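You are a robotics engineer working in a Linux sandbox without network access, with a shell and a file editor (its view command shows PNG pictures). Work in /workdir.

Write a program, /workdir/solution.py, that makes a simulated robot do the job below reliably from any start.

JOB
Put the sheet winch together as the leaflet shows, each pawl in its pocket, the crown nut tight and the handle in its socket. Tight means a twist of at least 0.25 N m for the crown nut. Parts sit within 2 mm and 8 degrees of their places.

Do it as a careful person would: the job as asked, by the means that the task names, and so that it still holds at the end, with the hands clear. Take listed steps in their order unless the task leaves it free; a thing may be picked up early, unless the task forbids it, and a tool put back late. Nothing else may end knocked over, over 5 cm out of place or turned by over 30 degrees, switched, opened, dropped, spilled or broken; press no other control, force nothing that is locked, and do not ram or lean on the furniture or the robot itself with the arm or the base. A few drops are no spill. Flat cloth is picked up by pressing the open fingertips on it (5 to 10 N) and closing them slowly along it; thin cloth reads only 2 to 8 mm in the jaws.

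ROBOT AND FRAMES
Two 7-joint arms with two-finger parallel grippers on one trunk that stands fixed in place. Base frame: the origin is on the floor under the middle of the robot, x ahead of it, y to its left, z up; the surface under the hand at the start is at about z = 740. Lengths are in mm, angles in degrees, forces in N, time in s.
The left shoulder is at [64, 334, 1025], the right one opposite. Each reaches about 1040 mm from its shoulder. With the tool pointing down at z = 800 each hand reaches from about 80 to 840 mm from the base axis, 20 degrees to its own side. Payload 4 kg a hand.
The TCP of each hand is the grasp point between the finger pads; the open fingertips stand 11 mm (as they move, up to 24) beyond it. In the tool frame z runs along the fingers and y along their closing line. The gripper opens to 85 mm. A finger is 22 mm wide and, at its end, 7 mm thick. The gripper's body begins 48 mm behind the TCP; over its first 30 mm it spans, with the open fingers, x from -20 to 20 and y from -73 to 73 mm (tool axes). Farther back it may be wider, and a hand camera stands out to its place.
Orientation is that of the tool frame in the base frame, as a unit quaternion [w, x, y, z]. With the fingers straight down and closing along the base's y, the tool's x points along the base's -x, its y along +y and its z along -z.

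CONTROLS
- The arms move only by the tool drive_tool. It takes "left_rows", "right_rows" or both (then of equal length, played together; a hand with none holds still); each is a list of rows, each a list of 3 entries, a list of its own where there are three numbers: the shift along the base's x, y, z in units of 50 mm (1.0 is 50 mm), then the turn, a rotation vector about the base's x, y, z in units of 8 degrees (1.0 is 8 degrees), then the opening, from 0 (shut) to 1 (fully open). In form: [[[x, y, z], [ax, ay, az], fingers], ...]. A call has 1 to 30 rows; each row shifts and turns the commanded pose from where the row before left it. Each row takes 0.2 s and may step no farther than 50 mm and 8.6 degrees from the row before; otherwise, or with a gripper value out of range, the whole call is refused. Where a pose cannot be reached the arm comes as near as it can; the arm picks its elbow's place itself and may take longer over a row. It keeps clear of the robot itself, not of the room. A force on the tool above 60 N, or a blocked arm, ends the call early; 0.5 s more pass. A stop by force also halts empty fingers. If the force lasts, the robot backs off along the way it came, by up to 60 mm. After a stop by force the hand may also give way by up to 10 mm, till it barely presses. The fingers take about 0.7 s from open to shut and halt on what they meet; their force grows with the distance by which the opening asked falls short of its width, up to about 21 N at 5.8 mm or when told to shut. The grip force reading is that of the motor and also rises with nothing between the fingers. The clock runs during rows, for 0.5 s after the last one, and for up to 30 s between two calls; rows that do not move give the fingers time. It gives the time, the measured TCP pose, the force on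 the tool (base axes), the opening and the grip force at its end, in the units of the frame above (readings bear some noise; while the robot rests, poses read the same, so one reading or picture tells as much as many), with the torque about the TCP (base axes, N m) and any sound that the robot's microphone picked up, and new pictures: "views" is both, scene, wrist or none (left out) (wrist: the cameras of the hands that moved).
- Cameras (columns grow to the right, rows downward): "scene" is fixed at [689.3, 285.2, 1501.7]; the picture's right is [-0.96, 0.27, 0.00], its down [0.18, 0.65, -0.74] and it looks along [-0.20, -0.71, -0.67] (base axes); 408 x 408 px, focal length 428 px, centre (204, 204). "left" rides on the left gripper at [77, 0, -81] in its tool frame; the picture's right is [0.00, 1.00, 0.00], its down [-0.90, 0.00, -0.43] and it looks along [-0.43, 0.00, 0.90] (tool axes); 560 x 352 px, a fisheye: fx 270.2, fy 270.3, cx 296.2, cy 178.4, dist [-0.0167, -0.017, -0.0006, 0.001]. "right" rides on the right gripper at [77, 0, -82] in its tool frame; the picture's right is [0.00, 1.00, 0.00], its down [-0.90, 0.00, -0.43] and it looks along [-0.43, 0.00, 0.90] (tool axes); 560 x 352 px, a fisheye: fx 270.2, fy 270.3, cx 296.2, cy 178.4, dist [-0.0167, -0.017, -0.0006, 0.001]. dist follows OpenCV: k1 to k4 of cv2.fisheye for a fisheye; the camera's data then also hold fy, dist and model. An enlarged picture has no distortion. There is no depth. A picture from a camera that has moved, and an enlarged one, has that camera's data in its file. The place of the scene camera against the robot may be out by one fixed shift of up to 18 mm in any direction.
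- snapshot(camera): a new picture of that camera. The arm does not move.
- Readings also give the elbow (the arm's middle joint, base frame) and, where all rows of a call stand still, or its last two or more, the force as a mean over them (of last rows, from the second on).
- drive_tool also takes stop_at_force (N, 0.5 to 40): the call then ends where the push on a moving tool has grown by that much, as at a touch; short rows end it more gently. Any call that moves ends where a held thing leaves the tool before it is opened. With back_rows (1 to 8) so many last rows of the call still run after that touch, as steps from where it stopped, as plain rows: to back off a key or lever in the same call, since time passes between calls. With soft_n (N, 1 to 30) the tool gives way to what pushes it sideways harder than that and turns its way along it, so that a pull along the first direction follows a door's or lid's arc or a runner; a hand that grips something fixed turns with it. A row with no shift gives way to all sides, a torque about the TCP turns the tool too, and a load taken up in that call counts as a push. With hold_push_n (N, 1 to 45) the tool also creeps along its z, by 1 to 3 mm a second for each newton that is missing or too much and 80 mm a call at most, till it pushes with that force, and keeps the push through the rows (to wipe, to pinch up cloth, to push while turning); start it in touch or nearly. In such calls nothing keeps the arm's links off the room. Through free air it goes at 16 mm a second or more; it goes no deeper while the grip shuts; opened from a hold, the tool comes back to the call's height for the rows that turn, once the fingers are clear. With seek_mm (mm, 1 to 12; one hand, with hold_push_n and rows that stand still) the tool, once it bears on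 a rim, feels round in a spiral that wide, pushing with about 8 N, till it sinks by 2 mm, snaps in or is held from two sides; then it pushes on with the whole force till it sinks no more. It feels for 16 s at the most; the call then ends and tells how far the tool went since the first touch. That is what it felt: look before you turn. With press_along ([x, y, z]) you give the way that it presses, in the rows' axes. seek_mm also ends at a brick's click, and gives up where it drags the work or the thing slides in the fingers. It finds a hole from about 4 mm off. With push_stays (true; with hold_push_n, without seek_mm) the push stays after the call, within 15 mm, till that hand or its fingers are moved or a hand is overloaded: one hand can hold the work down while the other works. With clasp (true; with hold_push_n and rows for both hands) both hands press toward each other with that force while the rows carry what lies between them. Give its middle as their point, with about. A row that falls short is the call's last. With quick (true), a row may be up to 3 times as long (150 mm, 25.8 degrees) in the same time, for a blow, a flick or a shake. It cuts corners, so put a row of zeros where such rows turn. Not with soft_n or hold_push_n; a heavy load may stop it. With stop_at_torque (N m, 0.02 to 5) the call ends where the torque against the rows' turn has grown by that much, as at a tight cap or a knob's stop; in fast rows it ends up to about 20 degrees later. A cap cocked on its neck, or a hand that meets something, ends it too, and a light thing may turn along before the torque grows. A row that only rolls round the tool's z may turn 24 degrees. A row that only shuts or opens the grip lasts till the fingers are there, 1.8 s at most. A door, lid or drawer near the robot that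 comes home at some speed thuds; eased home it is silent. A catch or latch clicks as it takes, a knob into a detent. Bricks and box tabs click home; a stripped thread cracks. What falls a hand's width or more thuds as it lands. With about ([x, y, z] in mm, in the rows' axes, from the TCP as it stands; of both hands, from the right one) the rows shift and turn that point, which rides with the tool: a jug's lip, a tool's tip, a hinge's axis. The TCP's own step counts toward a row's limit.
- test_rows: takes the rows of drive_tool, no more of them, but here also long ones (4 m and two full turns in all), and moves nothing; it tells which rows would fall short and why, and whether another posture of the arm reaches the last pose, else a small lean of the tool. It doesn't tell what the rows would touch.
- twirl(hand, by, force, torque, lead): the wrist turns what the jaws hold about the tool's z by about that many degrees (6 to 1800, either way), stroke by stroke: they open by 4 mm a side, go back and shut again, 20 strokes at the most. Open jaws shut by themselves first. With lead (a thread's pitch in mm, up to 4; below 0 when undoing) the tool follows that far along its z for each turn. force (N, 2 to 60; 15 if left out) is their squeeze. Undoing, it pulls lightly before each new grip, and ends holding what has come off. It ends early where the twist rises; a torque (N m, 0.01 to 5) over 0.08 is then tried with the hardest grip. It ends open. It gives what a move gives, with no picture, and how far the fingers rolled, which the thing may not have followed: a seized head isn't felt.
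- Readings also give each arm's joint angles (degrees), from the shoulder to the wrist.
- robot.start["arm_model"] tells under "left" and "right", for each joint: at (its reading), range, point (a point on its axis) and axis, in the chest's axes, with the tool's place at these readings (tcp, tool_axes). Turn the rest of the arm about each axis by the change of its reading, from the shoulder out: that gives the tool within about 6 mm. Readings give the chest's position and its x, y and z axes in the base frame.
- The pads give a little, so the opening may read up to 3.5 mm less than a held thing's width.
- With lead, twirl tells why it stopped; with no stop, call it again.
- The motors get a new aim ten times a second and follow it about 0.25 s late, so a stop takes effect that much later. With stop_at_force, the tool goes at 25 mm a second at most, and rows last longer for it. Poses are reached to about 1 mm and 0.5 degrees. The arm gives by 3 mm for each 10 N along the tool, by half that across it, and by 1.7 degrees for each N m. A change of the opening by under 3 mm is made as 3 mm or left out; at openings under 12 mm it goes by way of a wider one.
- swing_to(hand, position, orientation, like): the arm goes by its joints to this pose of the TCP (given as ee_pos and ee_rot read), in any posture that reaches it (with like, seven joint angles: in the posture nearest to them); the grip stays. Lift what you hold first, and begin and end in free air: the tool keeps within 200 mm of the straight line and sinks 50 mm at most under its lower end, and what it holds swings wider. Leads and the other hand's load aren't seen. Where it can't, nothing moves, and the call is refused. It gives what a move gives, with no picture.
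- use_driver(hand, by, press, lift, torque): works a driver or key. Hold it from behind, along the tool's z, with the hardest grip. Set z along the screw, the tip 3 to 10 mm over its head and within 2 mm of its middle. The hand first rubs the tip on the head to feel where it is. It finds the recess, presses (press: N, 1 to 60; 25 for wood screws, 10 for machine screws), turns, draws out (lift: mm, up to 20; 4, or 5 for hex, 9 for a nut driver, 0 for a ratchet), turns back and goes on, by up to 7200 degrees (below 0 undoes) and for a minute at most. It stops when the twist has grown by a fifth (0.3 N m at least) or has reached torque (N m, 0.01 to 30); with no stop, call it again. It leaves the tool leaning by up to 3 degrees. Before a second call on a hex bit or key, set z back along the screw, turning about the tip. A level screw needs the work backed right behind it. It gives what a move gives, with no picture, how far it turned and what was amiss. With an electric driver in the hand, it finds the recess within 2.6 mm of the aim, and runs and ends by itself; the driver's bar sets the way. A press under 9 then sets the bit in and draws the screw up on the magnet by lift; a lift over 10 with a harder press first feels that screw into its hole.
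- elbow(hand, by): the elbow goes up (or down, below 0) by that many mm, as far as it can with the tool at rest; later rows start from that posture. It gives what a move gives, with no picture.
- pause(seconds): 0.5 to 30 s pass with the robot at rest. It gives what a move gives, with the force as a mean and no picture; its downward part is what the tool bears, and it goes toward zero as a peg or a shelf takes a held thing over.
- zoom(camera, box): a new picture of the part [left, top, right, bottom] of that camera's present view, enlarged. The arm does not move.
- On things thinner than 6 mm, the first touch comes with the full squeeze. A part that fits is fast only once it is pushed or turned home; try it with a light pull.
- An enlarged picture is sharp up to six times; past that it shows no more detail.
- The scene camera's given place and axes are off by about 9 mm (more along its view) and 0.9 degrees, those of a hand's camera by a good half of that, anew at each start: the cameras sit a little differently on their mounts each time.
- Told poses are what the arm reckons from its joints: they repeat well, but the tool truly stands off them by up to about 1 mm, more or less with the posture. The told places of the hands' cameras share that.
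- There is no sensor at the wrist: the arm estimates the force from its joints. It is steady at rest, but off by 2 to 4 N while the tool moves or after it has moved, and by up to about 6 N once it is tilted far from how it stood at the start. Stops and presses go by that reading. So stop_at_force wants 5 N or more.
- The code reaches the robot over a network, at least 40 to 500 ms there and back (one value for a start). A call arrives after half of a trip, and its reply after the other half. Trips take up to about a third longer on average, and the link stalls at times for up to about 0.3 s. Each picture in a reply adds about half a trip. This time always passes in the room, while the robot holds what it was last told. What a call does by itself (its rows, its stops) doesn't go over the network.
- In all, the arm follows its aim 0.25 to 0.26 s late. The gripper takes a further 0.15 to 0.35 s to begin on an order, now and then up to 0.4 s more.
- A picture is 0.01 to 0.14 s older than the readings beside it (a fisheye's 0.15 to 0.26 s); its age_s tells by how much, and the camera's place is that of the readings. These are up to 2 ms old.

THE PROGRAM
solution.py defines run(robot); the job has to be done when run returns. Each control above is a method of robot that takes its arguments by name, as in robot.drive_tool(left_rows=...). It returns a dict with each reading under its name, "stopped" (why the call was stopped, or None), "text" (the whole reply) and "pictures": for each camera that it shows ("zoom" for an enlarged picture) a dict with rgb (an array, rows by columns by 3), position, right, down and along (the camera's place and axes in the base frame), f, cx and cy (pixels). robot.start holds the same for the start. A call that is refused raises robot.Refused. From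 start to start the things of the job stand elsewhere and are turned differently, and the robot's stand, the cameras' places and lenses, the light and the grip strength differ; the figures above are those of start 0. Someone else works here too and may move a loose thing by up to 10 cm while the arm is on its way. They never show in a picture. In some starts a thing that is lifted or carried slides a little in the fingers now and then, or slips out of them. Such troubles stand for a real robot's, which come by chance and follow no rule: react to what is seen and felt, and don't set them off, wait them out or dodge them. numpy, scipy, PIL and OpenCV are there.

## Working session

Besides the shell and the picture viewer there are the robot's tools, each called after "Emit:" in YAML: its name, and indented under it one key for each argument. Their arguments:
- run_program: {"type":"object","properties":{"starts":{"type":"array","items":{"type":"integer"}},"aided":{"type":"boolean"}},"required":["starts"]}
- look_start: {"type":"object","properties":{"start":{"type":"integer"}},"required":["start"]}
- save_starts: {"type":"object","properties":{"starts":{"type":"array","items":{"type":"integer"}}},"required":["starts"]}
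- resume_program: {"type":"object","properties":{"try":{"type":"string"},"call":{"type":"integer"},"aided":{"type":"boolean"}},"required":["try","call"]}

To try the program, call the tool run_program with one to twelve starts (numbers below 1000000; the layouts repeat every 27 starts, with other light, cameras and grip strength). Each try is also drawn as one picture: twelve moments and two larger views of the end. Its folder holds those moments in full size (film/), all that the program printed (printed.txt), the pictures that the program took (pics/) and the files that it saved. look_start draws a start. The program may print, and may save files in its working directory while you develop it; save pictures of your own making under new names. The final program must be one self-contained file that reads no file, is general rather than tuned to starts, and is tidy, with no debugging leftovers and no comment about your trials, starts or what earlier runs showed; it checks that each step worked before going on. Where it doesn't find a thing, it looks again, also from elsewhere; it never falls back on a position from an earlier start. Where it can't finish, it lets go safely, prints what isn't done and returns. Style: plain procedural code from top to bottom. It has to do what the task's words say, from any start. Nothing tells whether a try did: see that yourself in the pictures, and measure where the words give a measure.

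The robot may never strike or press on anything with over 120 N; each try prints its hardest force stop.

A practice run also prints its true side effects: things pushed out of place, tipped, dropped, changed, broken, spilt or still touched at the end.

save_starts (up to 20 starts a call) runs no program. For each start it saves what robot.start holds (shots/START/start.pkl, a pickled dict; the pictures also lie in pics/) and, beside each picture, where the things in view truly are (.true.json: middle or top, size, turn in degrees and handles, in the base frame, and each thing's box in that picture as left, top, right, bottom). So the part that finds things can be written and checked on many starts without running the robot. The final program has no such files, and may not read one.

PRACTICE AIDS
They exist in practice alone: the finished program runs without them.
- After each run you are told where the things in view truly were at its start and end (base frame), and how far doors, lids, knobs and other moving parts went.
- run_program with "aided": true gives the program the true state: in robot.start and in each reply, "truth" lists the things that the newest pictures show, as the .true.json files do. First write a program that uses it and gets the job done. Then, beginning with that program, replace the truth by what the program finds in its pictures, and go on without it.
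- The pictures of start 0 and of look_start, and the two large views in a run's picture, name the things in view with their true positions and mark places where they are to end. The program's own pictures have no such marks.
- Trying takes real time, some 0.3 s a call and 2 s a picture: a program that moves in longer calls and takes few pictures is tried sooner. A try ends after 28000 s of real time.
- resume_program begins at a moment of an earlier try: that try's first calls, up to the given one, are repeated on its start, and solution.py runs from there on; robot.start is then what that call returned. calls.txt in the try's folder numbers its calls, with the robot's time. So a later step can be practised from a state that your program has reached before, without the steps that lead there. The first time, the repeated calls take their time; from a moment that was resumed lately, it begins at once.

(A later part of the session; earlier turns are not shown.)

Emit:
run_program:
  starts: [55,56,57,61,64,65,66,67,69,70,72,31]

```text
start 55: the program crashed; ended at 1202 s after 695 calls; force stops 0; side effects: winch handle is still touched; picture: runs/020_start55/film.png
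truly, at the start (base frame, mm): pawl middle [434.0, 300.0, 747.0], turned 104.0 degrees; pawl middle [333.0, 653.0, 747.0], turned 150.0 degrees; pawl middle [658.0, 605.0, 747.0], turned -58.0 degrees; pawl middle [503.0, 732.0, 747.0], turned -126.0 degrees; winch spindle middle [707.0, 453.0, 796.0], turned -45.0 degrees; thrust washer middle [339.0, 801.0, 759.0], turned -43.0 degrees; roller bearing middle [290.0, 584.0, 751.0], turned -106.0 degrees; bearing spacer middle [288.0, 474.0, 745.0], turned -88.0 degrees; roller bearing middle [601.0, 386.0, 751.0], turned -171.0 degrees; winch drum middle [159.0, 688.0, 768.0], turned -162.0 degrees; wide-bore jaw middle [405.0, 405.0, 748.0], turned -68.0 degrees; stripper ring middle [682.0, 171.0, 745.0], turned -4.0 degrees; crown jaw middle [561.0, 292.0, 747.0], turned 19.0 degrees; nylon washer middle [399.0, 746.0, 759.0], turned -45.0 degrees; feeder arm middle [380.0, 546.0, 745.0], turned -158.0 degrees; winch handle middle [769.0, 390.0, 758.0], turned -8.0 degrees
truly, at the end (base frame, mm): pawl middle [550.0, 474.0, 776.0], turned 0.0 degrees; pawl middle [483.0, 473.0, 776.0], turned -180.0 degrees; pawl middle [515.0, 507.0, 776.0], turned 90.0 degrees; pawl middle [517.0, 441.0, 776.0], turned -90.0 degrees; winch spindle middle [637.0, 356.0, 749.0], turned -131.0 degrees; thrust washer middle [339.0, 801.0, 759.0], turned -43.0 degrees; roller bearing middle [290.0, 584.0, 751.0], turned -106.0 degrees; bearing spacer middle [288.0, 474.0, 745.0], turned -88.0 degrees; roller bearing middle [634.0, 313.0, 751.0], turned 124.0 degrees; winch drum middle [813.0, 168.0, 768.0], turned -22.0 degrees; wide-bore jaw middle [724.0, 81.0, 748.0], turned 174.0 degrees; stripper ring middle [682.0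, 171.0, 745.0], turned -4.0 degrees; crown jaw middle [561.0, 292.0, 747.0], turned 19.0 degrees; nylon washer middle [399.0, 746.0, 759.0], turned -45.0 degrees; feeder arm middle [725.0, 294.0, 745.0], turned -45.0 degrees; winch handle middle [431.0, 366.0, 849.0], turned -42.0 degrees
Trying again: the spindle slipped out of the fingers
Trying again: the left hand cannot get there
Trying again: no spindle was found
Traceback (most recent call last):
  File "solution.py", line 1769, in run
    try: _run(_Robot(robot))
         ~~~~^^^^^^^^^^^^^^^
  File "solution.py", line 1710, in run
    undone = assemble(job)
  File "solution.py", line 1693, in assemble
    if not persist(job, fit_part, name):
           ~~~~~~~^^^^^^^^^^^^^^^^^^^^^
  File "solution.py", line 1661, in persist
    step(job, *arguments)
    ~~~~^^^^^^^^^^^^^^^^^
  File "solution.py", line 1585, in fit_part
    things = sorted(find_parts(job, name), key=lambda thing: size(middle_of(thing) - job.seat[:3, 3]))
                    ~~~~~~~~~~^^^^^^^^^^^
  File "solution.py", line 1576, in find_parts
    move_aside(job, on_top_of(job, thing) or thing)
    ~~~~~~~~~~^^^^^^^^^^^^^^^^^^^^^^^^^^^^^^^^^^^^^
  File "solution.py", line 1474, in move_aside
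    put_down(job, plan.hand, places, plan.place)
    ~~~~~~~~^^^^^^^^^^^^^^^^^^^^^^^^^^^^^^^^^^^^
  File "solution.py", line 1461, in put_down
    creep(job, hand, hold_over(job, hand, places, place)[1:], step=4, force=6)
                     ~~~~~~~~~^^^^^^^^^^^^^^^^^^^^^^^^^^
  File "solution.py", line 1441, in hold_over
    if not measure_hold(job, hand) and places.exact:
           ~~~~~~~~~~~~^^^^^^^^^^^
  File "solution.py", line 1409, in measure_hold
    slid, better = max((best_fit(thing.kind.shape, guess, [view], covers, 2, LOOSE, 1) for guess in slid_poses(hand, view)),
                                                                                                    ~~~~~~~~~~^^^^^^^^^^^^
  File "solution.py", line 1390, in slid_poses
    shifts, peaks = grid_of(np.arange(-18, 19, 1.5), np.arange(-18, 19, 1.5)) @ hand.tool[:3, [0, 2]].T, []
                    ~~~~~~~~~~~~~~~~~~~~~~~~~~~~~~~~~~~~~~~~~~~~~~~~~~~~~~~~~~^~~~~~~~~~~~~~~~~~~~~~~~~
ValueError: matmul: Input operand 1 has a mismatch in its core dimension 0, with gufunc signature (n?,k),(k,m?)->(n?,m?) (size 2 is different from 3)

start 56: the program crashed; ended at 122 s after 95 calls; force stops 0; side effects: winch pawl is still touched; picture: runs/020_start56/film.png
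truly, at the start (base frame, mm): pawl middle [673.0, 468.0, 747.0], turned 40.0 degrees; pawl middle [507.0, 497.0, 747.0], turned 159.0 degrees; pawl middle [465.0, 474.0, 747.0], turned -44.0 degrees; pawl middle [325.0, 447.0, 747.0], turned -158.0 degrees; winch spindle middle [778.0, 382.0, 796.0], turned -45.0 degrees; thrust washer middle [414.0, 736.0, 759.0], turned -46.0 degrees; roller bearing middle [608.0, 532.0, 751.0], turned 127.0 degrees; bearing spacer middle [350.0, 647.0, 745.0], turned 43.0 degrees; roller bearing middle [706.0, 385.0, 751.0], turned -141.0 degrees; winch drum middle [230.0, 663.0, 768.0], turned 142.0 degrees; wide-bore jaw middle [622.0, 168.0, 748.0], turned 142.0 degrees; stripper ring middle [937.0, 368.0, 745.0], turned 34.0 degrees; crown jaw middle [662.0, 286.0, 747.0], turned -65.0 degrees; nylon washer middle [464.0, 674.0, 759.0], turned -44.0 degrees; feeder arm middle [376.0, 547.0, 745.0], turned -140.0 degrees; winch handle middle [826.0, 255.0, 781.0], turned 144.0 degrees
truly, at the end (base frame, mm): pawl middle [586.0, 436.0, 796.0], turned 90.0 degrees; pawl middle [507.0, 497.0, 747.0], turned 159.0 degrees; pawl middle [465.0, 474.0, 747.0], turned -44.0 degrees; pawl middle [325.0, 447.0, 747.0], turned -158.0 degrees; winch spindle middle [778.0, 382.0, 796.0], turned -45.0 degrees; thrust washer middle [414.0, 736.0, 759.0], turned -46.0 degrees; roller bearing middle [608.0, 532.0, 751.0], turned 127.0 degrees; bearing spacer middle [350.0, 647.0, 745.0], turned 43.0 degrees; roller bearing middle [706.0, 385.0, 751.0], turned -141.0 degrees; winch drum middle [230.0, 663.0, 768.0], turned 142.0 degrees; wide-bore jaw middle [622.0, 168.0, 748.0], turned 142.0 degrees; stripper ring middle [937.0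, 368.0, 745.0], turned 34.0 degrees; crown jaw middle [662.0, 286.0, 747.0], turned -65.0 degrees; nylon washer middle [464.0, 674.0, 759.0], turned -44.0 degrees; feeder arm middle [376.0, 547.0, 745.0], turned -140.0 degrees; winch handle middle [826.0, 255.0, 781.0], turned 144.0 degrees
Traceback (most recent call last):
  File "solution.py", line 1769, in run
    try: _run(_Robot(robot))
         ~~~~^^^^^^^^^^^^^^^
  File "solution.py", line 1710, in run
    undone = assemble(job)
  File "solution.py", line 1693, in assemble
    if not persist(job, fit_part, name):
           ~~~~~~~^^^^^^^^^^^^^^^^^^^^^
  File "solution.py", line 1661, in persist
    step(job, *arguments)
    ~~~~^^^^^^^^^^^^^^^^^
  File "solution.py", line 1595, in fit_part
    if places.final[insert(job, plan.hand, places, plan.place)]:
                    ~~~~~~^^^^^^^^^^^^^^^^^^^^^^^^^^^^^^^^^^^^
  File "solution.py", line 1490, in insert
    place, over, tool = hold_over(job, hand, places, place)
                        ~~~~~~~~~^^^^^^^^^^^^^^^^^^^^^^^^^^
  File "solution.py", line 1441, in hold_over
    if not measure_hold(job, hand) and places.exact:
           ~~~~~~~~~~~~^^^^^^^^^^^
  File "solution.py", line 1409, in measure_hold
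    slid, better = max((best_fit(thing.kind.shape, guess, [view], covers, 2, LOOSE, 1) for guess in slid_poses(hand, view)),
                                                                                                    ~~~~~~~~~~^^^^^^^^^^^^
  File "solution.py", line 1390, in slid_poses
    shifts, peaks = grid_of(np.arange(-18, 19, 1.5), np.arange(-18, 19, 1.5)) @ hand.tool[:3, [0, 2]].T, []
                    ~~~~~~~~~~~~~~~~~~~~~~~~~~~~~~~~~~~~~~~~~~~~~~~~~~~~~~~~~~^~~~~~~~~~~~~~~~~~~~~~~~~
ValueError: matmul: Input operand 1 has a mismatch in its core dimension 0, with gufunc signature (n?,k),(k,m?)->(n?,m?) (size 2 is different from 3)

start 57: the program crashed; ended at 211 s after 112 calls; force stops 0; side effects: winch pawl is still touched; picture: runs/020_start57/film.png
truly, at the start (base frame, mm): pawl middle [634.0, 4.0, 747.0], turned -179.0 degrees; pawl middle [580.0, -11.0, 747.0], turned -128.0 degrees; pawl middle [663.0, 187.0, 747.0], turned -130.0 degrees; pawl middle [660.0, 116.0, 747.0], turned 140.0 degrees; winch spindle middle [770.0, -280.0, 796.0], turned -90.0 degrees; thrust washer middle [760.0, 224.0, 759.0], turned -89.0 degrees; roller bearing middle [494.0, 28.0, 751.0], turned -165.0 degrees; bearing spacer middle [784.0, -187.0, 745.0], turned -32.0 degrees; roller bearing middle [540.0, -167.0, 751.0], turned -86.0 degrees; winch drum middle [648.0, 298.0, 768.0], turned 103.0 degrees; wide-bore jaw middle [497.0, -264.0, 748.0], turned -75.0 degrees; stripper ring middle [496.0, -483.0, 745.0], turned 170.0 degrees; crown jaw middle [665.0, -310.0, 747.0], turned -90.0 degrees; nylon washer middle [760.0, 145.0, 759.0], turned -90.0 degrees; feeder arm middle [793.0, -81.0, 745.0], turned -146.0 degrees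; winch handle middle [590.0, -277.0, 754.0], turned -117.0 degrees
truly, at the end (base frame, mm): pawl middle [700.0, -130.0, 795.0], turned 45.0 degrees; pawl middle [580.0, -11.0, 747.0], turned -128.0 degrees; pawl middle [663.0, 187.0, 747.0], turned -130.0 degrees; pawl middle [660.0, 116.0, 747.0], turned 140.0 degrees; winch spindle middle [770.0, -280.0, 796.0], turned -90.0 degrees; thrust washer middle [760.0, 224.0, 759.0], turned -89.0 degrees; roller bearing middle [494.0, 28.0, 751.0], turned -165.0 degrees; bearing spacer middle [784.0, -187.0, 745.0], turned -32.0 degrees; roller bearing middle [540.0, -167.0, 751.0], turned -86.0 degrees; winch drum middle [648.0, 298.0, 768.0], turned 103.0 degrees; wide-bore jaw middle [497.0, -264.0, 748.0], turned -75.0 degrees; stripper ring middle [496.0, -483.0, 745.0], turned 170.0 degrees; crown jaw middle [665.0, -310.0, 747.0], turned -90.0 degrees; nylon washer middle [760.0, 145.0, 759.0], turned -90.0 degrees; feeder arm middle [793.0, -81.0, 745.0], turned -146.0 degrees; winch handle middle [590.0, -277.0, 754.0], turned -117.0 degrees
Traceback (most recent call last):
  File "solution.py", line 1769, in run
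    try: _run(_Robot(robot))
         ~~~~^^^^^^^^^^^^^^^
  File "solution.py", line 1710, in run
    undone = assemble(job)
  File "solution.py", line 1693, in assemble
    if not persist(job, fit_part, name):
           ~~~~~~~^^^^^^^^^^^^^^^^^^^^^
  File "solution.py", line 1661, in persist
    step(job, *arguments)
    ~~~~^^^^^^^^^^^^^^^^^
  File "solution.py", line 1595, in fit_part
    if places.final[insert(job, plan.hand, places, plan.place)]:
                    ~~~~~~^^^^^^^^^^^^^^^^^^^^^^^^^^^^^^^^^^^^
  File "solution.py", line 1490, in insert
    place, over, tool = hold_over(job, hand, places, place)
                        ~~~~~~~~~^^^^^^^^^^^^^^^^^^^^^^^^^^
  File "solution.py", line 1441, in hold_over
    if not measure_hold(job, hand) and places.exact:
           ~~~~~~~~~~~~^^^^^^^^^^^
  File "solution.py", line 1409, in measure_hold
    slid, better = max((best_fit(thing.kind.shape, guess, [view], covers, 2, LOOSE, 1) for guess in slid_poses(hand, view)),
                                                                                                    ~~~~~~~~~~^^^^^^^^^^^^
  File "solution.py", line 1390, in slid_poses
    shifts, peaks = grid_of(np.arange(-18, 19, 1.5), np.arange(-18, 19, 1.5)) @ hand.tool[:3, [0, 2]].T, []
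                    ~~~~~~~~~~~~~~~~~~~~~~~~~~~~~~~~~~~~~~~~~~~~~~~~~~~~~~~~~~^~~~~~~~~~~~~~~~~~~~~~~~~
ValueError: matmul: Input operand 1 has a mismatch in its core dimension 0, with gufunc signature (n?,k),(k,m?)->(n?,m?) (size 2 is different from 3)

start 61: the program did not end by itself; ended at 118 s after 106 calls; force stops 0; side effects: none; picture: runs/020_start61/film.png
truly, at the start (base frame, mm): pawl middle [492.0, 247.0, 747.0], turned -148.0 degrees; pawl middle [610.0, 75.0, 747.0], turned -12.0 degrees; pawl middle [518.0, -152.0, 747.0], turned 16.0 degrees; pawl middle [651.0, 194.0, 747.0], turned 31.0 degrees; winch spindle middle [770.0, -230.0, 796.0], turned -90.0 degrees; thrust washer middle [758.0, 283.0, 759.0], turned -94.0 degrees; roller bearing middle [562.0, 85.0, 751.0], turned -90.0 degrees; bearing spacer middle [555.0, 4.0, 745.0], turned -30.0 degrees; roller bearing middle [494.0, 170.0, 751.0], turned 103.0 degrees; winch drum middle [540.0, 338.0, 768.0], turned 95.0 degrees; wide-bore jaw middle [764.0, -104.0, 748.0], turned -99.0 degrees; stripper ring middle [506.0, -221.0, 745.0], turned -22.0 degrees; crown jaw middle [626.0, -240.0, 747.0], turned 179.0 degrees; nylon washer middle [756.0, 190.0, 759.0], turned -93.0 degrees; feeder arm middle [713.0, 11.0, 759.0], turned 147.0 degrees; winch handle middle [641.0, -413.0, 781.0], turned -142.0 degrees
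truly, at the end (base frame, mm): pawl middle [492.0, 247.0, 747.0], turned -148.0 degrees; pawl middle [610.0, 75.0, 747.0], turned -12.0 degrees; pawl middle [518.0, -152.0, 747.0], turned 16.0 degrees; pawl middle [651.0, 194.0, 747.0], turned 31.0 degrees; winch spindle middle [770.0, -230.0, 796.0], turned -90.0 degrees; thrust washer middle [758.0, 283.0, 759.0], turned -94.0 degrees; roller bearing middle [562.0, 85.0, 751.0], turned -90.0 degrees; bearing spacer middle [555.0, 4.0, 745.0], turned -30.0 degrees; roller bearing middle [494.0, 170.0, 751.0], turned 103.0 degrees; winch drum middle [540.0, 338.0, 768.0], turned 95.0 degrees; wide-bore jaw middle [764.0, -104.0, 748.0], turned -99.0 degrees; stripper ring middle [506.0, -221.0, 745.0], turned -22.0 degrees; crown jaw middle [626.0, -240.0, 747.0], turned 179.0 degrees; nylon washer middle [756.0, 190.0, 759.0], turned -93.0 degrees; feeder arm middle [713.0, 11.0, 759.0], turned 147.0 degrees; winch handle middle [641.0, -413.0, 781.0], turned -142.0 degrees

start 64: the program crashed; ended at 421 s after 205 calls; force stops 0; side effects: winch spindle is still touched; picture: runs/020_start64/film.png
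truly, at the start (base frame, mm): pawl middle [513.0, 1.0, 747.0], turned 39.0 degrees; pawl middle [638.0, 172.0, 747.0], turned 79.0 degrees; pawl middle [813.0, 44.0, 747.0], turned 129.0 degrees; pawl middle [657.0, 117.0, 747.0], turned 139.0 degrees; winch spindle middle [770.0, -180.0, 796.0], turned -90.0 degrees; thrust washer middle [760.0, 330.0, 759.0], turned -90.0 degrees; roller bearing middle [517.0, -105.0, 751.0], turned 174.0 degrees; bearing spacer middle [571.0, 194.0, 745.0], turned -60.0 degrees; roller bearing middle [575.0, 117.0, 751.0], turned -65.0 degrees; winch drum middle [615.0, 295.0, 768.0], turned -102.0 degrees; wide-bore jaw middle [563.0, -215.0, 748.0], turned 149.0 degrees; stripper ring middle [677.0, -348.0, 745.0], turned -25.0 degrees; crown jaw middle [692.0, -175.0, 747.0], turned 149.0 degrees; nylon washer middle [755.0, 253.0, 759.0], turned -88.0 degrees; feeder arm middle [747.0, 18.0, 759.0], turned 57.0 degrees; winch handle middle [770.0, -307.0, 762.0], turned -155.0 degrees
truly, at the end (base frame, mm): pawl middle [674.0, -53.0, 776.0], turned -45.0 degrees; pawl middle [626.0, -7.0, 776.0], turned 135.0 degrees; pawl middle [627.0, -54.0, 776.0], turned -135.0 degrees; pawl middle [673.0, -6.0, 776.0], turned 45.0 degrees; winch spindle middle [650.0, -31.0, 860.0], turned -116.0 degrees; thrust washer middle [760.0, 330.0, 759.0], turned -90.0 degrees; roller bearing middle [517.0, -105.0, 751.0], turned 174.0 degrees; bearing spacer middle [571.0, 194.0, 745.0], turned -60.0 degrees; roller bearing middle [575.0, 117.0, 751.0], turned -65.0 degrees; winch drum middle [615.0, 295.0, 768.0], turned -102.0 degrees; wide-bore jaw middle [563.0, -215.0, 748.0], turned 149.0 degrees; stripper ring middle [677.0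, -348.0, 745.0], turned -25.0 degrees; crown jaw middle [692.0, -175.0, 747.0], turned 149.0 degrees; nylon washer middle [755.0, 253.0, 759.0], turned -88.0 degrees; feeder arm middle [747.0, 18.0, 759.0], turned 57.0 degrees; winch handle middle [770.0, -307.0, 762.0], turned -155.0 degrees
Traceback (most recent call last):
  File "solution.py", line 1769, in run
    try: _run(_Robot(robot))
         ~~~~^^^^^^^^^^^^^^^
  File "solution.py", line 1710, in run
    undone = assemble(job)
  File "solution.py", line 1693, in assemble
    if not persist(job, fit_part, name):
           ~~~~~~~^^^^^^^^^^^^^^^^^^^^^
  File "solution.py", line 1661, in persist
    step(job, *arguments)
    ~~~~^^^^^^^^^^^^^^^^^
  File "solution.py", line 1595, in fit_part
    if places.final[insert(job, plan.hand, places, plan.place)]:
                    ~~~~~~^^^^^^^^^^^^^^^^^^^^^^^^^^^^^^^^^^^^
  File "solution.py", line 1498, in insert
    measure_hold(job, hand)
    ~~~~~~~~~~~~^^^^^^^^^^^
  File "solution.py", line 1409, in measure_hold
    slid, better = max((best_fit(thing.kind.shape, guess, [view], covers, 2, LOOSE, 1) for guess in slid_poses(hand, view)),
                                                                                                    ~~~~~~~~~~^^^^^^^^^^^^
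  File "solution.py", line 1390, in slid_poses
    shifts, peaks = grid_of(np.arange(-18, 19, 1.5), np.arange(-18, 19, 1.5)) @ hand.tool[:3, [0, 2]].T, []
                    ~~~~~~~~~~~~~~~~~~~~~~~~~~~~~~~~~~~~~~~~~~~~~~~~~~~~~~~~~~^~~~~~~~~~~~~~~~~~~~~~~~~
ValueError: matmul: Input operand 1 has a mismatch in its core dimension 0, with gufunc signature (n?,k),(k,m?)->(n?,m?) (size 2 is different from 3)

start 65: the program ran to its end; ended at 369 s after 250 calls; force stops 0; side effects: none; picture: runs/020_start65/film.png
truly, at the start (base frame, mm): pawl middle [549.0, -110.0, 747.0], turned -49.0 degrees; pawl middle [658.0, -219.0, 747.0], turned -52.0 degrees; pawl middle [643.0, -16.0, 747.0], turned 94.0 degrees; pawl middle [523.0, 60.0, 747.0], turned -24.0 degrees; winch spindle middle [770.0, -280.0, 796.0], turned -90.0 degrees; thrust washer middle [761.0, 225.0, 759.0], turned -88.0 degrees; roller bearing middle [653.0, 42.0, 751.0], turned -8.0 degrees; bearing spacer middle [882.0, 229.0, 745.0], turned -40.0 degrees; roller bearing middle [844.0, -215.0, 751.0], turned 58.0 degrees; winch drum middle [654.0, 295.0, 768.0], turned 105.0 degrees; wide-bore jaw middle [528.0, -543.0, 748.0], turned -39.0 degrees; stripper ring middle [481.0, -79.0, 745.0], turned -7.0 degrees; crown jaw middle [567.0, -428.0, 747.0], turned -165.0 degrees; nylon washer middle [760.0, 145.0, 759.0], turned -90.0 degrees; feeder arm middle [807.0, -51.0, 745.0], turned 92.0 degrees; winch handle middle [544.0, -309.0, 781.0], turned -27.0 degrees
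truly, at the end (base frame, mm): pawl middle [675.0, -154.0, 776.0], turned -45.0 degrees; pawl middle [658.0, -219.0, 747.0], turned -52.0 degrees; pawl middle [673.0, -107.0, 776.0], turned 45.0 degrees; pawl middle [626.0, -107.0, 776.0], turned 135.0 degrees; winch spindle middle [770.0, -280.0, 796.0], turned -90.0 degrees; thrust washer middle [761.0, 225.0, 759.0], turned -88.0 degrees; roller bearing middle [653.0, 42.0, 751.0], turned -8.0 degrees; bearing spacer middle [882.0, 229.0, 745.0], turned -40.0 degrees; roller bearing middle [844.0, -215.0, 751.0], turned 58.0 degrees; winch drum middle [654.0, 295.0, 768.0], turned 105.0 degrees; wide-bore jaw middle [528.0, -543.0, 748.0], turned -39.0 degrees; stripper ring middle [481.0, -79.0, 745.0], turned -7.0 degrees; crown jaw middle [567.0, -428.0, 747.0], turned -165.0 degrees; nylon washer middle [760.0, 145.0, 759.0], turned -90.0 degrees; feeder arm middle [807.0, -51.0, 745.0], turned 92.0 degrees; winch handle middle [544.0, -309.0, 781.0], turned -27.0 degrees
Trying again: the pawl was not gripped
Trying again: there is no way to take hold of the pawl
Trying again: there is no way to take hold of the pawl
Trying again: there is no way to take hold of the pawl
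gave up (dev limit)

start 66: the program crashed; ended at 300 s after 173 calls; force stops 0; side effects: winch pawl is still touched; picture: runs/020_start66/film.png
truly, at the start (base frame, mm): pawl middle [529.0, 212.0, 747.0], turned 98.0 degrees; pawl middle [842.0, 282.0, 747.0], turned -163.0 degrees; pawl middle [501.0, 301.0, 747.0], turned 142.0 degrees; pawl middle [616.0, 405.0, 747.0], turned 126.0 degrees; winch spindle middle [770.0, -180.0, 796.0], turned -90.0 degrees; thrust washer middle [760.0, 330.0, 759.0], turned -90.0 degrees; roller bearing middle [538.0, -72.0, 751.0], turned -61.0 degrees; bearing spacer middle [521.0, 401.0, 745.0], turned -9.0 degrees; roller bearing middle [786.0, 66.0, 751.0], turned 161.0 degrees; winch drum middle [627.0, 300.0, 768.0], turned -96.0 degrees; wide-bore jaw middle [602.0, -454.0, 748.0], turned -71.0 degrees; stripper ring middle [498.0, -247.0, 745.0], turned -150.0 degrees; crown jaw middle [621.0, -239.0, 747.0], turned 74.0 degrees; nylon washer middle [766.0, 240.0, 759.0], turned -87.0 degrees; feeder arm middle [578.0, 96.0, 745.0], turned -180.0 degrees; winch handle middle [763.0, -361.0, 782.0], turned -9.0 degrees
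truly, at the end (base frame, mm): pawl middle [673.0, -6.0, 776.0], turned 45.0 degrees; pawl middle [648.0, -78.0, 796.0], turned -45.0 degrees; pawl middle [501.0, 301.0, 747.0], turned 142.0 degrees; pawl middle [616.0, 405.0, 747.0], turned 126.0 degrees; winch spindle middle [770.0, -180.0, 796.0], turned -90.0 degrees; thrust washer middle [760.0, 330.0, 759.0], turned -90.0 degrees; roller bearing middle [538.0, -72.0, 751.0], turned -61.0 degrees; bearing spacer middle [521.0, 401.0, 745.0], turned -9.0 degrees; roller bearing middle [786.0, 66.0, 751.0], turned 161.0 degrees; winch drum middle [654.0, 354.0, 768.0], turned -96.0 degrees; wide-bore jaw middle [602.0, -454.0, 748.0], turned -71.0 degrees; stripper ring middle [498.0, -247.0, 745.0], turned -150.0 degrees; crown jaw middle [621.0, -239.0, 747.0], turned 74.0 degrees; nylon washer middle [766.0, 240.0, 759.0], turned -87.0 degrees; feeder arm middle [578.0, 96.0, 745.0], turned -180.0 degrees; winch handle middle [763.0, -361.0, 782.0], turned -9.0 degrees
Traceback (most recent call last):
  File "solution.py", line 1769, in run
    try: _run(_Robot(robot))
         ~~~~^^^^^^^^^^^^^^^
  File "solution.py", line 1710, in run
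    undone = assemble(job)
  File "solution.py", line 1693, in assemble
    if not persist(job, fit_part, name):
           ~~~~~~~^^^^^^^^^^^^^^^^^^^^^
  File "solution.py", line 1661, in persist
    step(job, *arguments)
    ~~~~^^^^^^^^^^^^^^^^^
  File "solution.py", line 1595, in fit_part
    if places.final[insert(job, plan.hand, places, plan.place)]:
                    ~~~~~~^^^^^^^^^^^^^^^^^^^^^^^^^^^^^^^^^^^^
  File "solution.py", line 1490, in insert
    place, over, tool = hold_over(job, hand, places, place)
                        ~~~~~~~~~^^^^^^^^^^^^^^^^^^^^^^^^^^
  File "solution.py", line 1441, in hold_over
    if not measure_hold(job, hand) and places.exact:
           ~~~~~~~~~~~~^^^^^^^^^^^
  File "solution.py", line 1409, in measure_hold
    slid, better = max((best_fit(thing.kind.shape, guess, [view], covers, 2, LOOSE, 1) for guess in slid_poses(hand, view)),
                                                                                                    ~~~~~~~~~~^^^^^^^^^^^^
  File "solution.py", line 1390, in slid_poses
    shifts, peaks = grid_of(np.arange(-18, 19, 1.5), np.arange(-18, 19, 1.5)) @ hand.tool[:3, [0, 2]].T, []
                    ~~~~~~~~~~~~~~~~~~~~~~~~~~~~~~~~~~~~~~~~~~~~~~~~~~~~~~~~~~^~~~~~~~~~~~~~~~~~~~~~~~~
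ValueError: matmul: Input operand 1 has a mismatch in its core dimension 0, with gufunc signature (n?,k),(k,m?)->(n?,m?) (size 2 is different from 3)

start 67: the program did not end by itself; ended at 104 s after 85 calls; force stops 0; side effects: none; picture: runs/020_start67/film.png
truly, at the start (base frame, mm): pawl middle [516.0, 282.0, 747.0], turned -120.0 degrees; pawl middle [562.0, 343.0, 747.0], turned 76.0 degrees; pawl middle [538.0, 625.0, 747.0], turned -16.0 degrees; pawl middle [375.0, 630.0, 747.0], turned -159.0 degrees; winch spindle middle [707.0, 453.0, 796.0], turned -45.0 degrees; thrust washer middle [339.0, 806.0, 759.0], turned -45.0 degrees; roller bearing middle [650.0, 637.0, 751.0], turned -136.0 degrees; bearing spacer middle [641.0, 503.0, 745.0], turned -134.0 degrees; roller bearing middle [444.0, 549.0, 751.0], turned 113.0 degrees; winch drum middle [254.0, 590.0, 768.0], turned -15.0 degrees; wide-bore jaw middle [435.0, 355.0, 748.0], turned -147.0 degrees; stripper ring middle [642.0, 159.0, 745.0], turned -111.0 degrees; crown jaw middle [621.0, 398.0, 747.0], turned -153.0 degrees; nylon washer middle [399.0, 746.0, 759.0], turned -45.0 degrees; feeder arm middle [511.0, 859.0, 745.0], turned 57.0 degrees; winch handle middle [892.0, 281.0, 800.0], turned 124.0 degrees
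truly, at the end (base frame, mm): pawl middle [516.0, 282.0, 747.0], turned -120.0 degrees; pawl middle [562.0, 343.0, 747.0], turned 76.0 degrees; pawl middle [538.0, 625.0, 747.0], turned -16.0 degrees; pawl middle [375.0, 630.0, 747.0], turned -159.0 degrees; winch spindle middle [707.0, 453.0, 796.0], turned -45.0 degrees; thrust washer middle [339.0, 806.0, 759.0], turned -45.0 degrees; roller bearing middle [650.0, 637.0, 751.0], turned -136.0 degrees; bearing spacer middle [641.0, 503.0, 745.0], turned -134.0 degrees; roller bearing middle [444.0, 549.0, 751.0], turned 113.0 degrees; winch drum middle [254.0, 590.0, 768.0], turned -15.0 degrees; wide-bore jaw middle [435.0, 355.0, 748.0], turned -147.0 degrees; stripper ring middle [642.0, 159.0, 745.0], turned -111.0 degrees; crown jaw middle [621.0, 398.0, 747.0], turned -153.0 degrees; nylon washer middle [399.0, 746.0, 759.0], turned -45.0 degrees; feeder arm middle [511.0, 859.0, 745.0], turned 57.0 degrees; winch handle middle [892.0, 281.0, 800.0], turned 124.0 degrees

start 69: the program did not end by itself; ended at 107 s after 96 calls; force stops 0; side effects: none; picture: runs/020_start69/film.png
truly, at the start (base frame, mm): pawl middle [491.0, -150.0, 747.0], turned -178.0 degrees; pawl middle [477.0, 43.0, 747.0], turned -150.0 degrees; pawl middle [512.0, 161.0, 747.0], turned 17.0 degrees; pawl middle [547.0, 3.0, 747.0], turned 175.0 degrees; winch spindle middle [770.0, -280.0, 796.0], turned -90.0 degrees; thrust washer middle [760.0, 230.0, 759.0], turned -90.0 degrees; roller bearing middle [490.0, -40.0, 751.0], turned 63.0 degrees; bearing spacer middle [655.0, 322.0, 745.0], turned 162.0 degrees; roller bearing middle [746.0, -37.0, 751.0], turned -137.0 degrees; winch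 drum middle [536.0, 269.0, 768.0], turned -34.0 degrees; wide-bore jaw middle [613.0, -449.0, 748.0], turned -15.0 degrees; stripper ring middle [491.0, -440.0, 745.0], turned -25.0 degrees; crown jaw middle [611.0, -279.0, 747.0], turned -110.0 degrees; nylon washer middle [760.0, 140.0, 759.0], turned -92.0 degrees; feeder arm middle [624.0, 37.0, 745.0], turned 92.0 degrees; winch handle middle [830.0, -592.0, 754.0], turned 62.0 degrees
truly, at the end (base frame, mm): pawl middle [491.0, -150.0, 747.0], turned -178.0 degrees; pawl middle [477.0, 43.0, 747.0], turned -150.0 degrees; pawl middle [512.0, 161.0, 747.0], turned 17.0 degrees; pawl middle [547.0, 3.0, 747.0], turned 175.0 degrees; winch spindle middle [770.0, -280.0, 796.0], turned -90.0 degrees; thrust washer middle [760.0, 230.0, 759.0], turned -90.0 degrees; roller bearing middle [490.0, -40.0, 751.0], turned 63.0 degrees; bearing spacer middle [655.0, 322.0, 745.0], turned 162.0 degrees; roller bearing middle [746.0, -37.0, 751.0], turned -137.0 degrees; winch drum middle [536.0, 269.0, 768.0], turned -34.0 degrees; wide-bore jaw middle [613.0, -449.0, 748.0], turned -15.0 degrees; stripper ring middle [491.0, -440.0, 745.0], turned -25.0 degrees; crown jaw middle [611.0, -279.0, 747.0], turned -110.0 degrees; nylon washer middle [760.0, 140.0, 759.0], turned -92.0 degrees; feeder arm middle [624.0, 37.0, 745.0], turned 92.0 degrees; winch handle middle [830.0, -592.0, 754.0], turned 62.0 degrees

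start 70: the program did not end by itself; ended at 134 s after 97 calls; force stops 0; side effects: none; picture: runs/020_start70/film.png
truly, at the start (base frame, mm): pawl middle [602.0, -171.0, 747.0], turned 80.0 degrees; pawl middle [564.0, 32.0, 747.0], turned 111.0 degrees; pawl middle [482.0, 283.0, 747.0], turned -47.0 degrees; pawl middle [531.0, 179.0, 747.0], turned -37.0 degrees; winch spindle middle [770.0, -230.0, 796.0], turned -90.0 degrees; thrust washer middle [765.0, 273.0, 759.0], turned -88.0 degrees; roller bearing middle [906.0, 198.0, 751.0], turned -157.0 degrees; bearing spacer middle [538.0, 244.0, 745.0], turned -117.0 degrees; roller bearing middle [658.0, 80.0, 751.0], turned 77.0 degrees; winch drum middle [778.0, -91.0, 768.0], turned -4.0 degrees; wide-bore jaw middle [537.0, -94.0, 748.0], turned 33.0 degrees; stripper ring middle [484.0, -389.0, 745.0], turned -62.0 degrees; crown jaw middle [683.0, -268.0, 747.0], turned 4.0 degrees; nylon washer middle [760.0, 195.0, 759.0], turned -90.0 degrees; feeder arm middle [651.0, 322.0, 745.0], turned -88.0 degrees; winch handle middle [534.0, -325.0, 781.0], turned 107.0 degrees
truly, at the end (base frame, mm): pawl middle [602.0, -171.0, 747.0], turned 80.0 degrees; pawl middle [564.0, 32.0, 747.0], turned 111.0 degrees; pawl middle [482.0, 283.0, 747.0], turned -47.0 degrees; pawl middle [531.0, 179.0, 747.0], turned -37.0 degrees; winch spindle middle [770.0, -230.0, 796.0], turned -90.0 degrees; thrust washer middle [765.0, 273.0, 759.0], turned -88.0 degrees; roller bearing middle [906.0, 198.0, 751.0], turned -157.0 degrees; bearing spacer middle [538.0, 244.0, 745.0], turned -117.0 degrees; roller bearing middle [658.0, 80.0, 751.0], turned 77.0 degrees; winch drum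 middle [778.0, -91.0, 768.0], turned -4.0 degrees; wide-bore jaw middle [537.0, -94.0, 748.0], turned 33.0 degrees; stripper ring middle [484.0, -389.0, 745.0], turned -62.0 degrees; crown jaw middle [683.0, -268.0, 747.0], turned 4.0 degrees; nylon washer middle [760.0, 195.0, 759.0], turned -90.0 degrees; feeder arm middle [651.0, 322.0, 745.0], turned -88.0 degrees; winch handle middle [534.0, -325.0, 781.0], turned 107.0 degrees

start 72: the program crashed; ended at 354 s after 177 calls; force stops 0; side effects: winch pawl is still touched; picture: runs/020_start72/film.png
truly, at the start (base frame, mm): pawl middle [719.0, -131.0, 747.0], turned 174.0 degrees; pawl middle [601.0, -316.0, 747.0], turned -173.0 degrees; pawl middle [596.0, -211.0, 747.0], turned -138.0 degrees; pawl middle [693.0, -359.0, 747.0], turned -132.0 degrees; winch spindle middle [523.0, -707.0, 796.0], turned -135.0 degrees; thrust washer middle [877.0, -339.0, 759.0], turned -135.0 degrees; roller bearing middle [740.0, -559.0, 751.0], turned -154.0 degrees; bearing spacer middle [939.0, -238.0, 745.0], turned -47.0 degrees; roller bearing middle [320.0, -457.0, 751.0], turned 119.0 degrees; winch drum middle [751.0, -262.0, 768.0], turned -144.0 degrees; wide-bore jaw middle [391.0, -539.0, 748.0], turned 45.0 degrees; stripper ring middle [205.0, -725.0, 745.0], turned 33.0 degrees; crown jaw middle [433.0, -647.0, 747.0], turned -71.0 degrees; nylon washer middle [817.0, -399.0, 759.0], turned -127.0 degrees; feeder arm middle [654.0, -466.0, 745.0], turned -104.0 degrees; winch handle middle [622.0, -634.0, 781.0], turned 66.0 degrees
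truly, at the end (base frame, mm): pawl middle [719.0, -131.0, 747.0], turned 174.0 degrees; pawl middle [545.0, -549.0, 776.0], turned -90.0 degrees; pawl middle [544.0, -483.0, 776.0], turned 90.0 degrees; pawl middle [578.0, -515.0, 776.0], turned 0.0 degrees; winch spindle middle [523.0, -707.0, 796.0], turned -135.0 degrees; thrust washer middle [877.0, -339.0, 759.0], turned -135.0 degrees; roller bearing middle [740.0, -559.0, 751.0], turned -154.0 degrees; bearing spacer middle [939.0, -238.0, 745.0], turned -47.0 degrees; roller bearing middle [320.0, -457.0, 751.0], turned 119.0 degrees; winch drum middle [751.0, -262.0, 768.0], turned -144.0 degrees; wide-bore jaw middle [391.0, -539.0, 748.0], turned 45.0 degrees; stripper ring middle [205.0, -725.0, 745.0], turned 33.0 degrees; crown jaw middle [433.0, -647.0, 747.0], turned -71.0 degrees; nylon washer middle [817.0, -399.0, 759.0], turned -127.0 degrees; feeder arm middle [654.0, -466.0, 745.0], turned -104.0 degrees; winch handle middle [622.0, -634.0, 781.0], turned 66.0 degrees
Trying again: the pawl was not gripped
Traceback (most recent call last):
  File "solution.py", line 1769, in run
    try: _run(_Robot(robot))
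         ~~~~^^^^^^^^^^^^^^^
  File "solution.py", line 1710, in run
    undone = assemble(job)
  File "solution.py", line 1693, in assemble
    if not persist(job, fit_part, name):
           ~~~~~~~^^^^^^^^^^^^^^^^^^^^^
  File "solution.py", line 1661, in persist
    step(job, *arguments)
    ~~~~^^^^^^^^^^^^^^^^^
  File "solution.py", line 1595, in fit_part
    if places.final[insert(job, plan.hand, places, plan.place)]:
                    ~~~~~~^^^^^^^^^^^^^^^^^^^^^^^^^^^^^^^^^^^^
  File "solution.py", line 1498, in insert
    measure_hold(job, hand)
    ~~~~~~~~~~~~^^^^^^^^^^^
  File "solution.py", line 1409, in measure_hold
    slid, better = max((best_fit(thing.kind.shape, guess, [view], covers, 2, LOOSE, 1) for guess in slid_poses(hand, view)),
                                                                                                    ~~~~~~~~~~^^^^^^^^^^^^
  File "solution.py", line 1390, in slid_poses
    shifts, peaks = grid_of(np.arange(-18, 19, 1.5), np.arange(-18, 19, 1.5)) @ hand.tool[:3, [0, 2]].T, []
                    ~~~~~~~~~~~~~~~~~~~~~~~~~~~~~~~~~~~~~~~~~~~~~~~~~~~~~~~~~~^~~~~~~~~~~~~~~~~~~~~~~~~
ValueError: matmul: Input operand 1 has a mismatch in its core dimension 0, with gufunc signature (n?,k),(k,m?)->(n?,m?) (size 2 is different from 3)

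start 31: the program crashed; ended at 488 s after 256 calls; force stops 0; side effects: winch thrust is still touched; picture: runs/020_start31/film.png
truly, at the start (base frame, mm): pawl middle [621.0, 203.0, 747.0], turned 111.0 degrees; pawl middle [526.0, 74.0, 747.0], turned 86.0 degrees; pawl middle [665.0, 184.0, 747.0], turned -162.0 degrees; pawl middle [574.0, 232.0, 747.0], turned -142.0 degrees; winch spindle middle [770.0, -230.0, 796.0], turned -90.0 degrees; thrust washer middle [763.0, 283.0, 759.0], turned -93.0 degrees; roller bearing middle [657.0, -178.0, 751.0], turned 114.0 degrees; bearing spacer middle [890.0, 326.0, 745.0], turned -164.0 degrees; roller bearing middle [918.0, 219.0, 751.0], turned 123.0 degrees; winch drum middle [620.0, 330.0, 768.0], turned -60.0 degrees; wide-bore jaw middle [836.0, -77.0, 748.0], turned -8.0 degrees; stripper ring middle [501.0, -183.0, 745.0], turned -158.0 degrees; crown jaw middle [535.0, -396.0, 747.0], turned -174.0 degrees; nylon washer middle [760.0, 195.0, 759.0], turned -90.0 degrees; feeder arm middle [612.0, 51.0, 745.0], turned -177.0 degrees; winch handle middle [586.0, -336.0, 781.0], turned 126.0 degrees
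truly, at the end (base frame, mm): pawl middle [626.0, -57.0, 776.0], turned 135.0 degrees; pawl middle [673.0, -57.0, 776.0], turned 45.0 degrees; pawl middle [674.0, -103.0, 776.0], turned -45.0 degrees; pawl middle [627.0, -104.0, 776.0], turned -135.0 degrees; winch spindle middle [650.0, -80.0, 860.0], turned -70.0 degrees; thrust washer middle [649.0, -83.0, 923.0], turned 146.0 degrees; roller bearing middle [657.0, -178.0, 751.0], turned 114.0 degrees; bearing spacer middle [890.0, 326.0, 745.0], turned -164.0 degrees; roller bearing middle [918.0, 219.0, 751.0], turned 123.0 degrees; winch drum middle [620.0, 330.0, 768.0], turned -60.0 degrees; wide-bore jaw middle [836.0, -77.0, 748.0], turned -8.0 degrees; stripper ring middle [501.0, -183.0, 745.0], turned -158.0 degrees; crown jaw middle [535.0, -396.0, 747.0], turned -174.0 degrees; nylon washer middle [760.0, 195.0, 759.0], turned -90.0 degrees; feeder arm middle [612.0, 51.0, 745.0], turned -177.0 degrees; winch handle middle [586.0, -336.0, 781.0], turned 126.0 degrees
Trying again: the pawl was not gripped
Traceback (most recent call last):
  File "solution.py", line 1769, in run
    try: _run(_Robot(robot))
         ~~~~^^^^^^^^^^^^^^^
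  File "solution.py", line 1710, in run
    undone = assemble(job)
  File "solution.py", line 1693, in assemble
    if not persist(job, fit_part, name):
           ~~~~~~~^^^^^^^^^^^^^^^^^^^^^
  File "solution.py", line 1661, in persist
    step(job, *arguments)
    ~~~~^^^^^^^^^^^^^^^^^
  File "solution.py", line 1595, in fit_part
    if places.final[insert(job, plan.hand, places, plan.place)]:
                    ~~~~~~^^^^^^^^^^^^^^^^^^^^^^^^^^^^^^^^^^^^
  File "solution.py", line 1490, in insert
    place, over, tool = hold_over(job, hand, places, place)
                        ~~~~~~~~~^^^^^^^^^^^^^^^^^^^^^^^^^^
  File "solution.py", line 1441, in hold_over
    if not measure_hold(job, hand) and places.exact:
           ~~~~~~~~~~~~^^^^^^^^^^^
  File "solution.py", line 1409, in measure_hold
    slid, better = max((best_fit(thing.kind.shape, guess, [view], covers, 2, LOOSE, 1) for guess in slid_poses(hand, view)),
                                                                                                    ~~~~~~~~~~^^^^^^^^^^^^
  File "solution.py", line 1390, in slid_poses
    shifts, peaks = grid_of(np.arange(-18, 19, 1.5), np.arange(-18, 19, 1.5)) @ hand.tool[:3, [0, 2]].T, []
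                    ~~~~~~~~~~~~~~~~~~~~~~~~~~~~~~~~~~~~~~~~~~~~~~~~~~~~~~~~~~^~~~~~~~~~~~~~~~~~~~~~~~~
ValueError: matmul: Input operand 1 has a mismatch in its core dimension 0, with gufunc signature (n?,k),(k,m?)->(n?,m?) (size 2 is different from 3)
```

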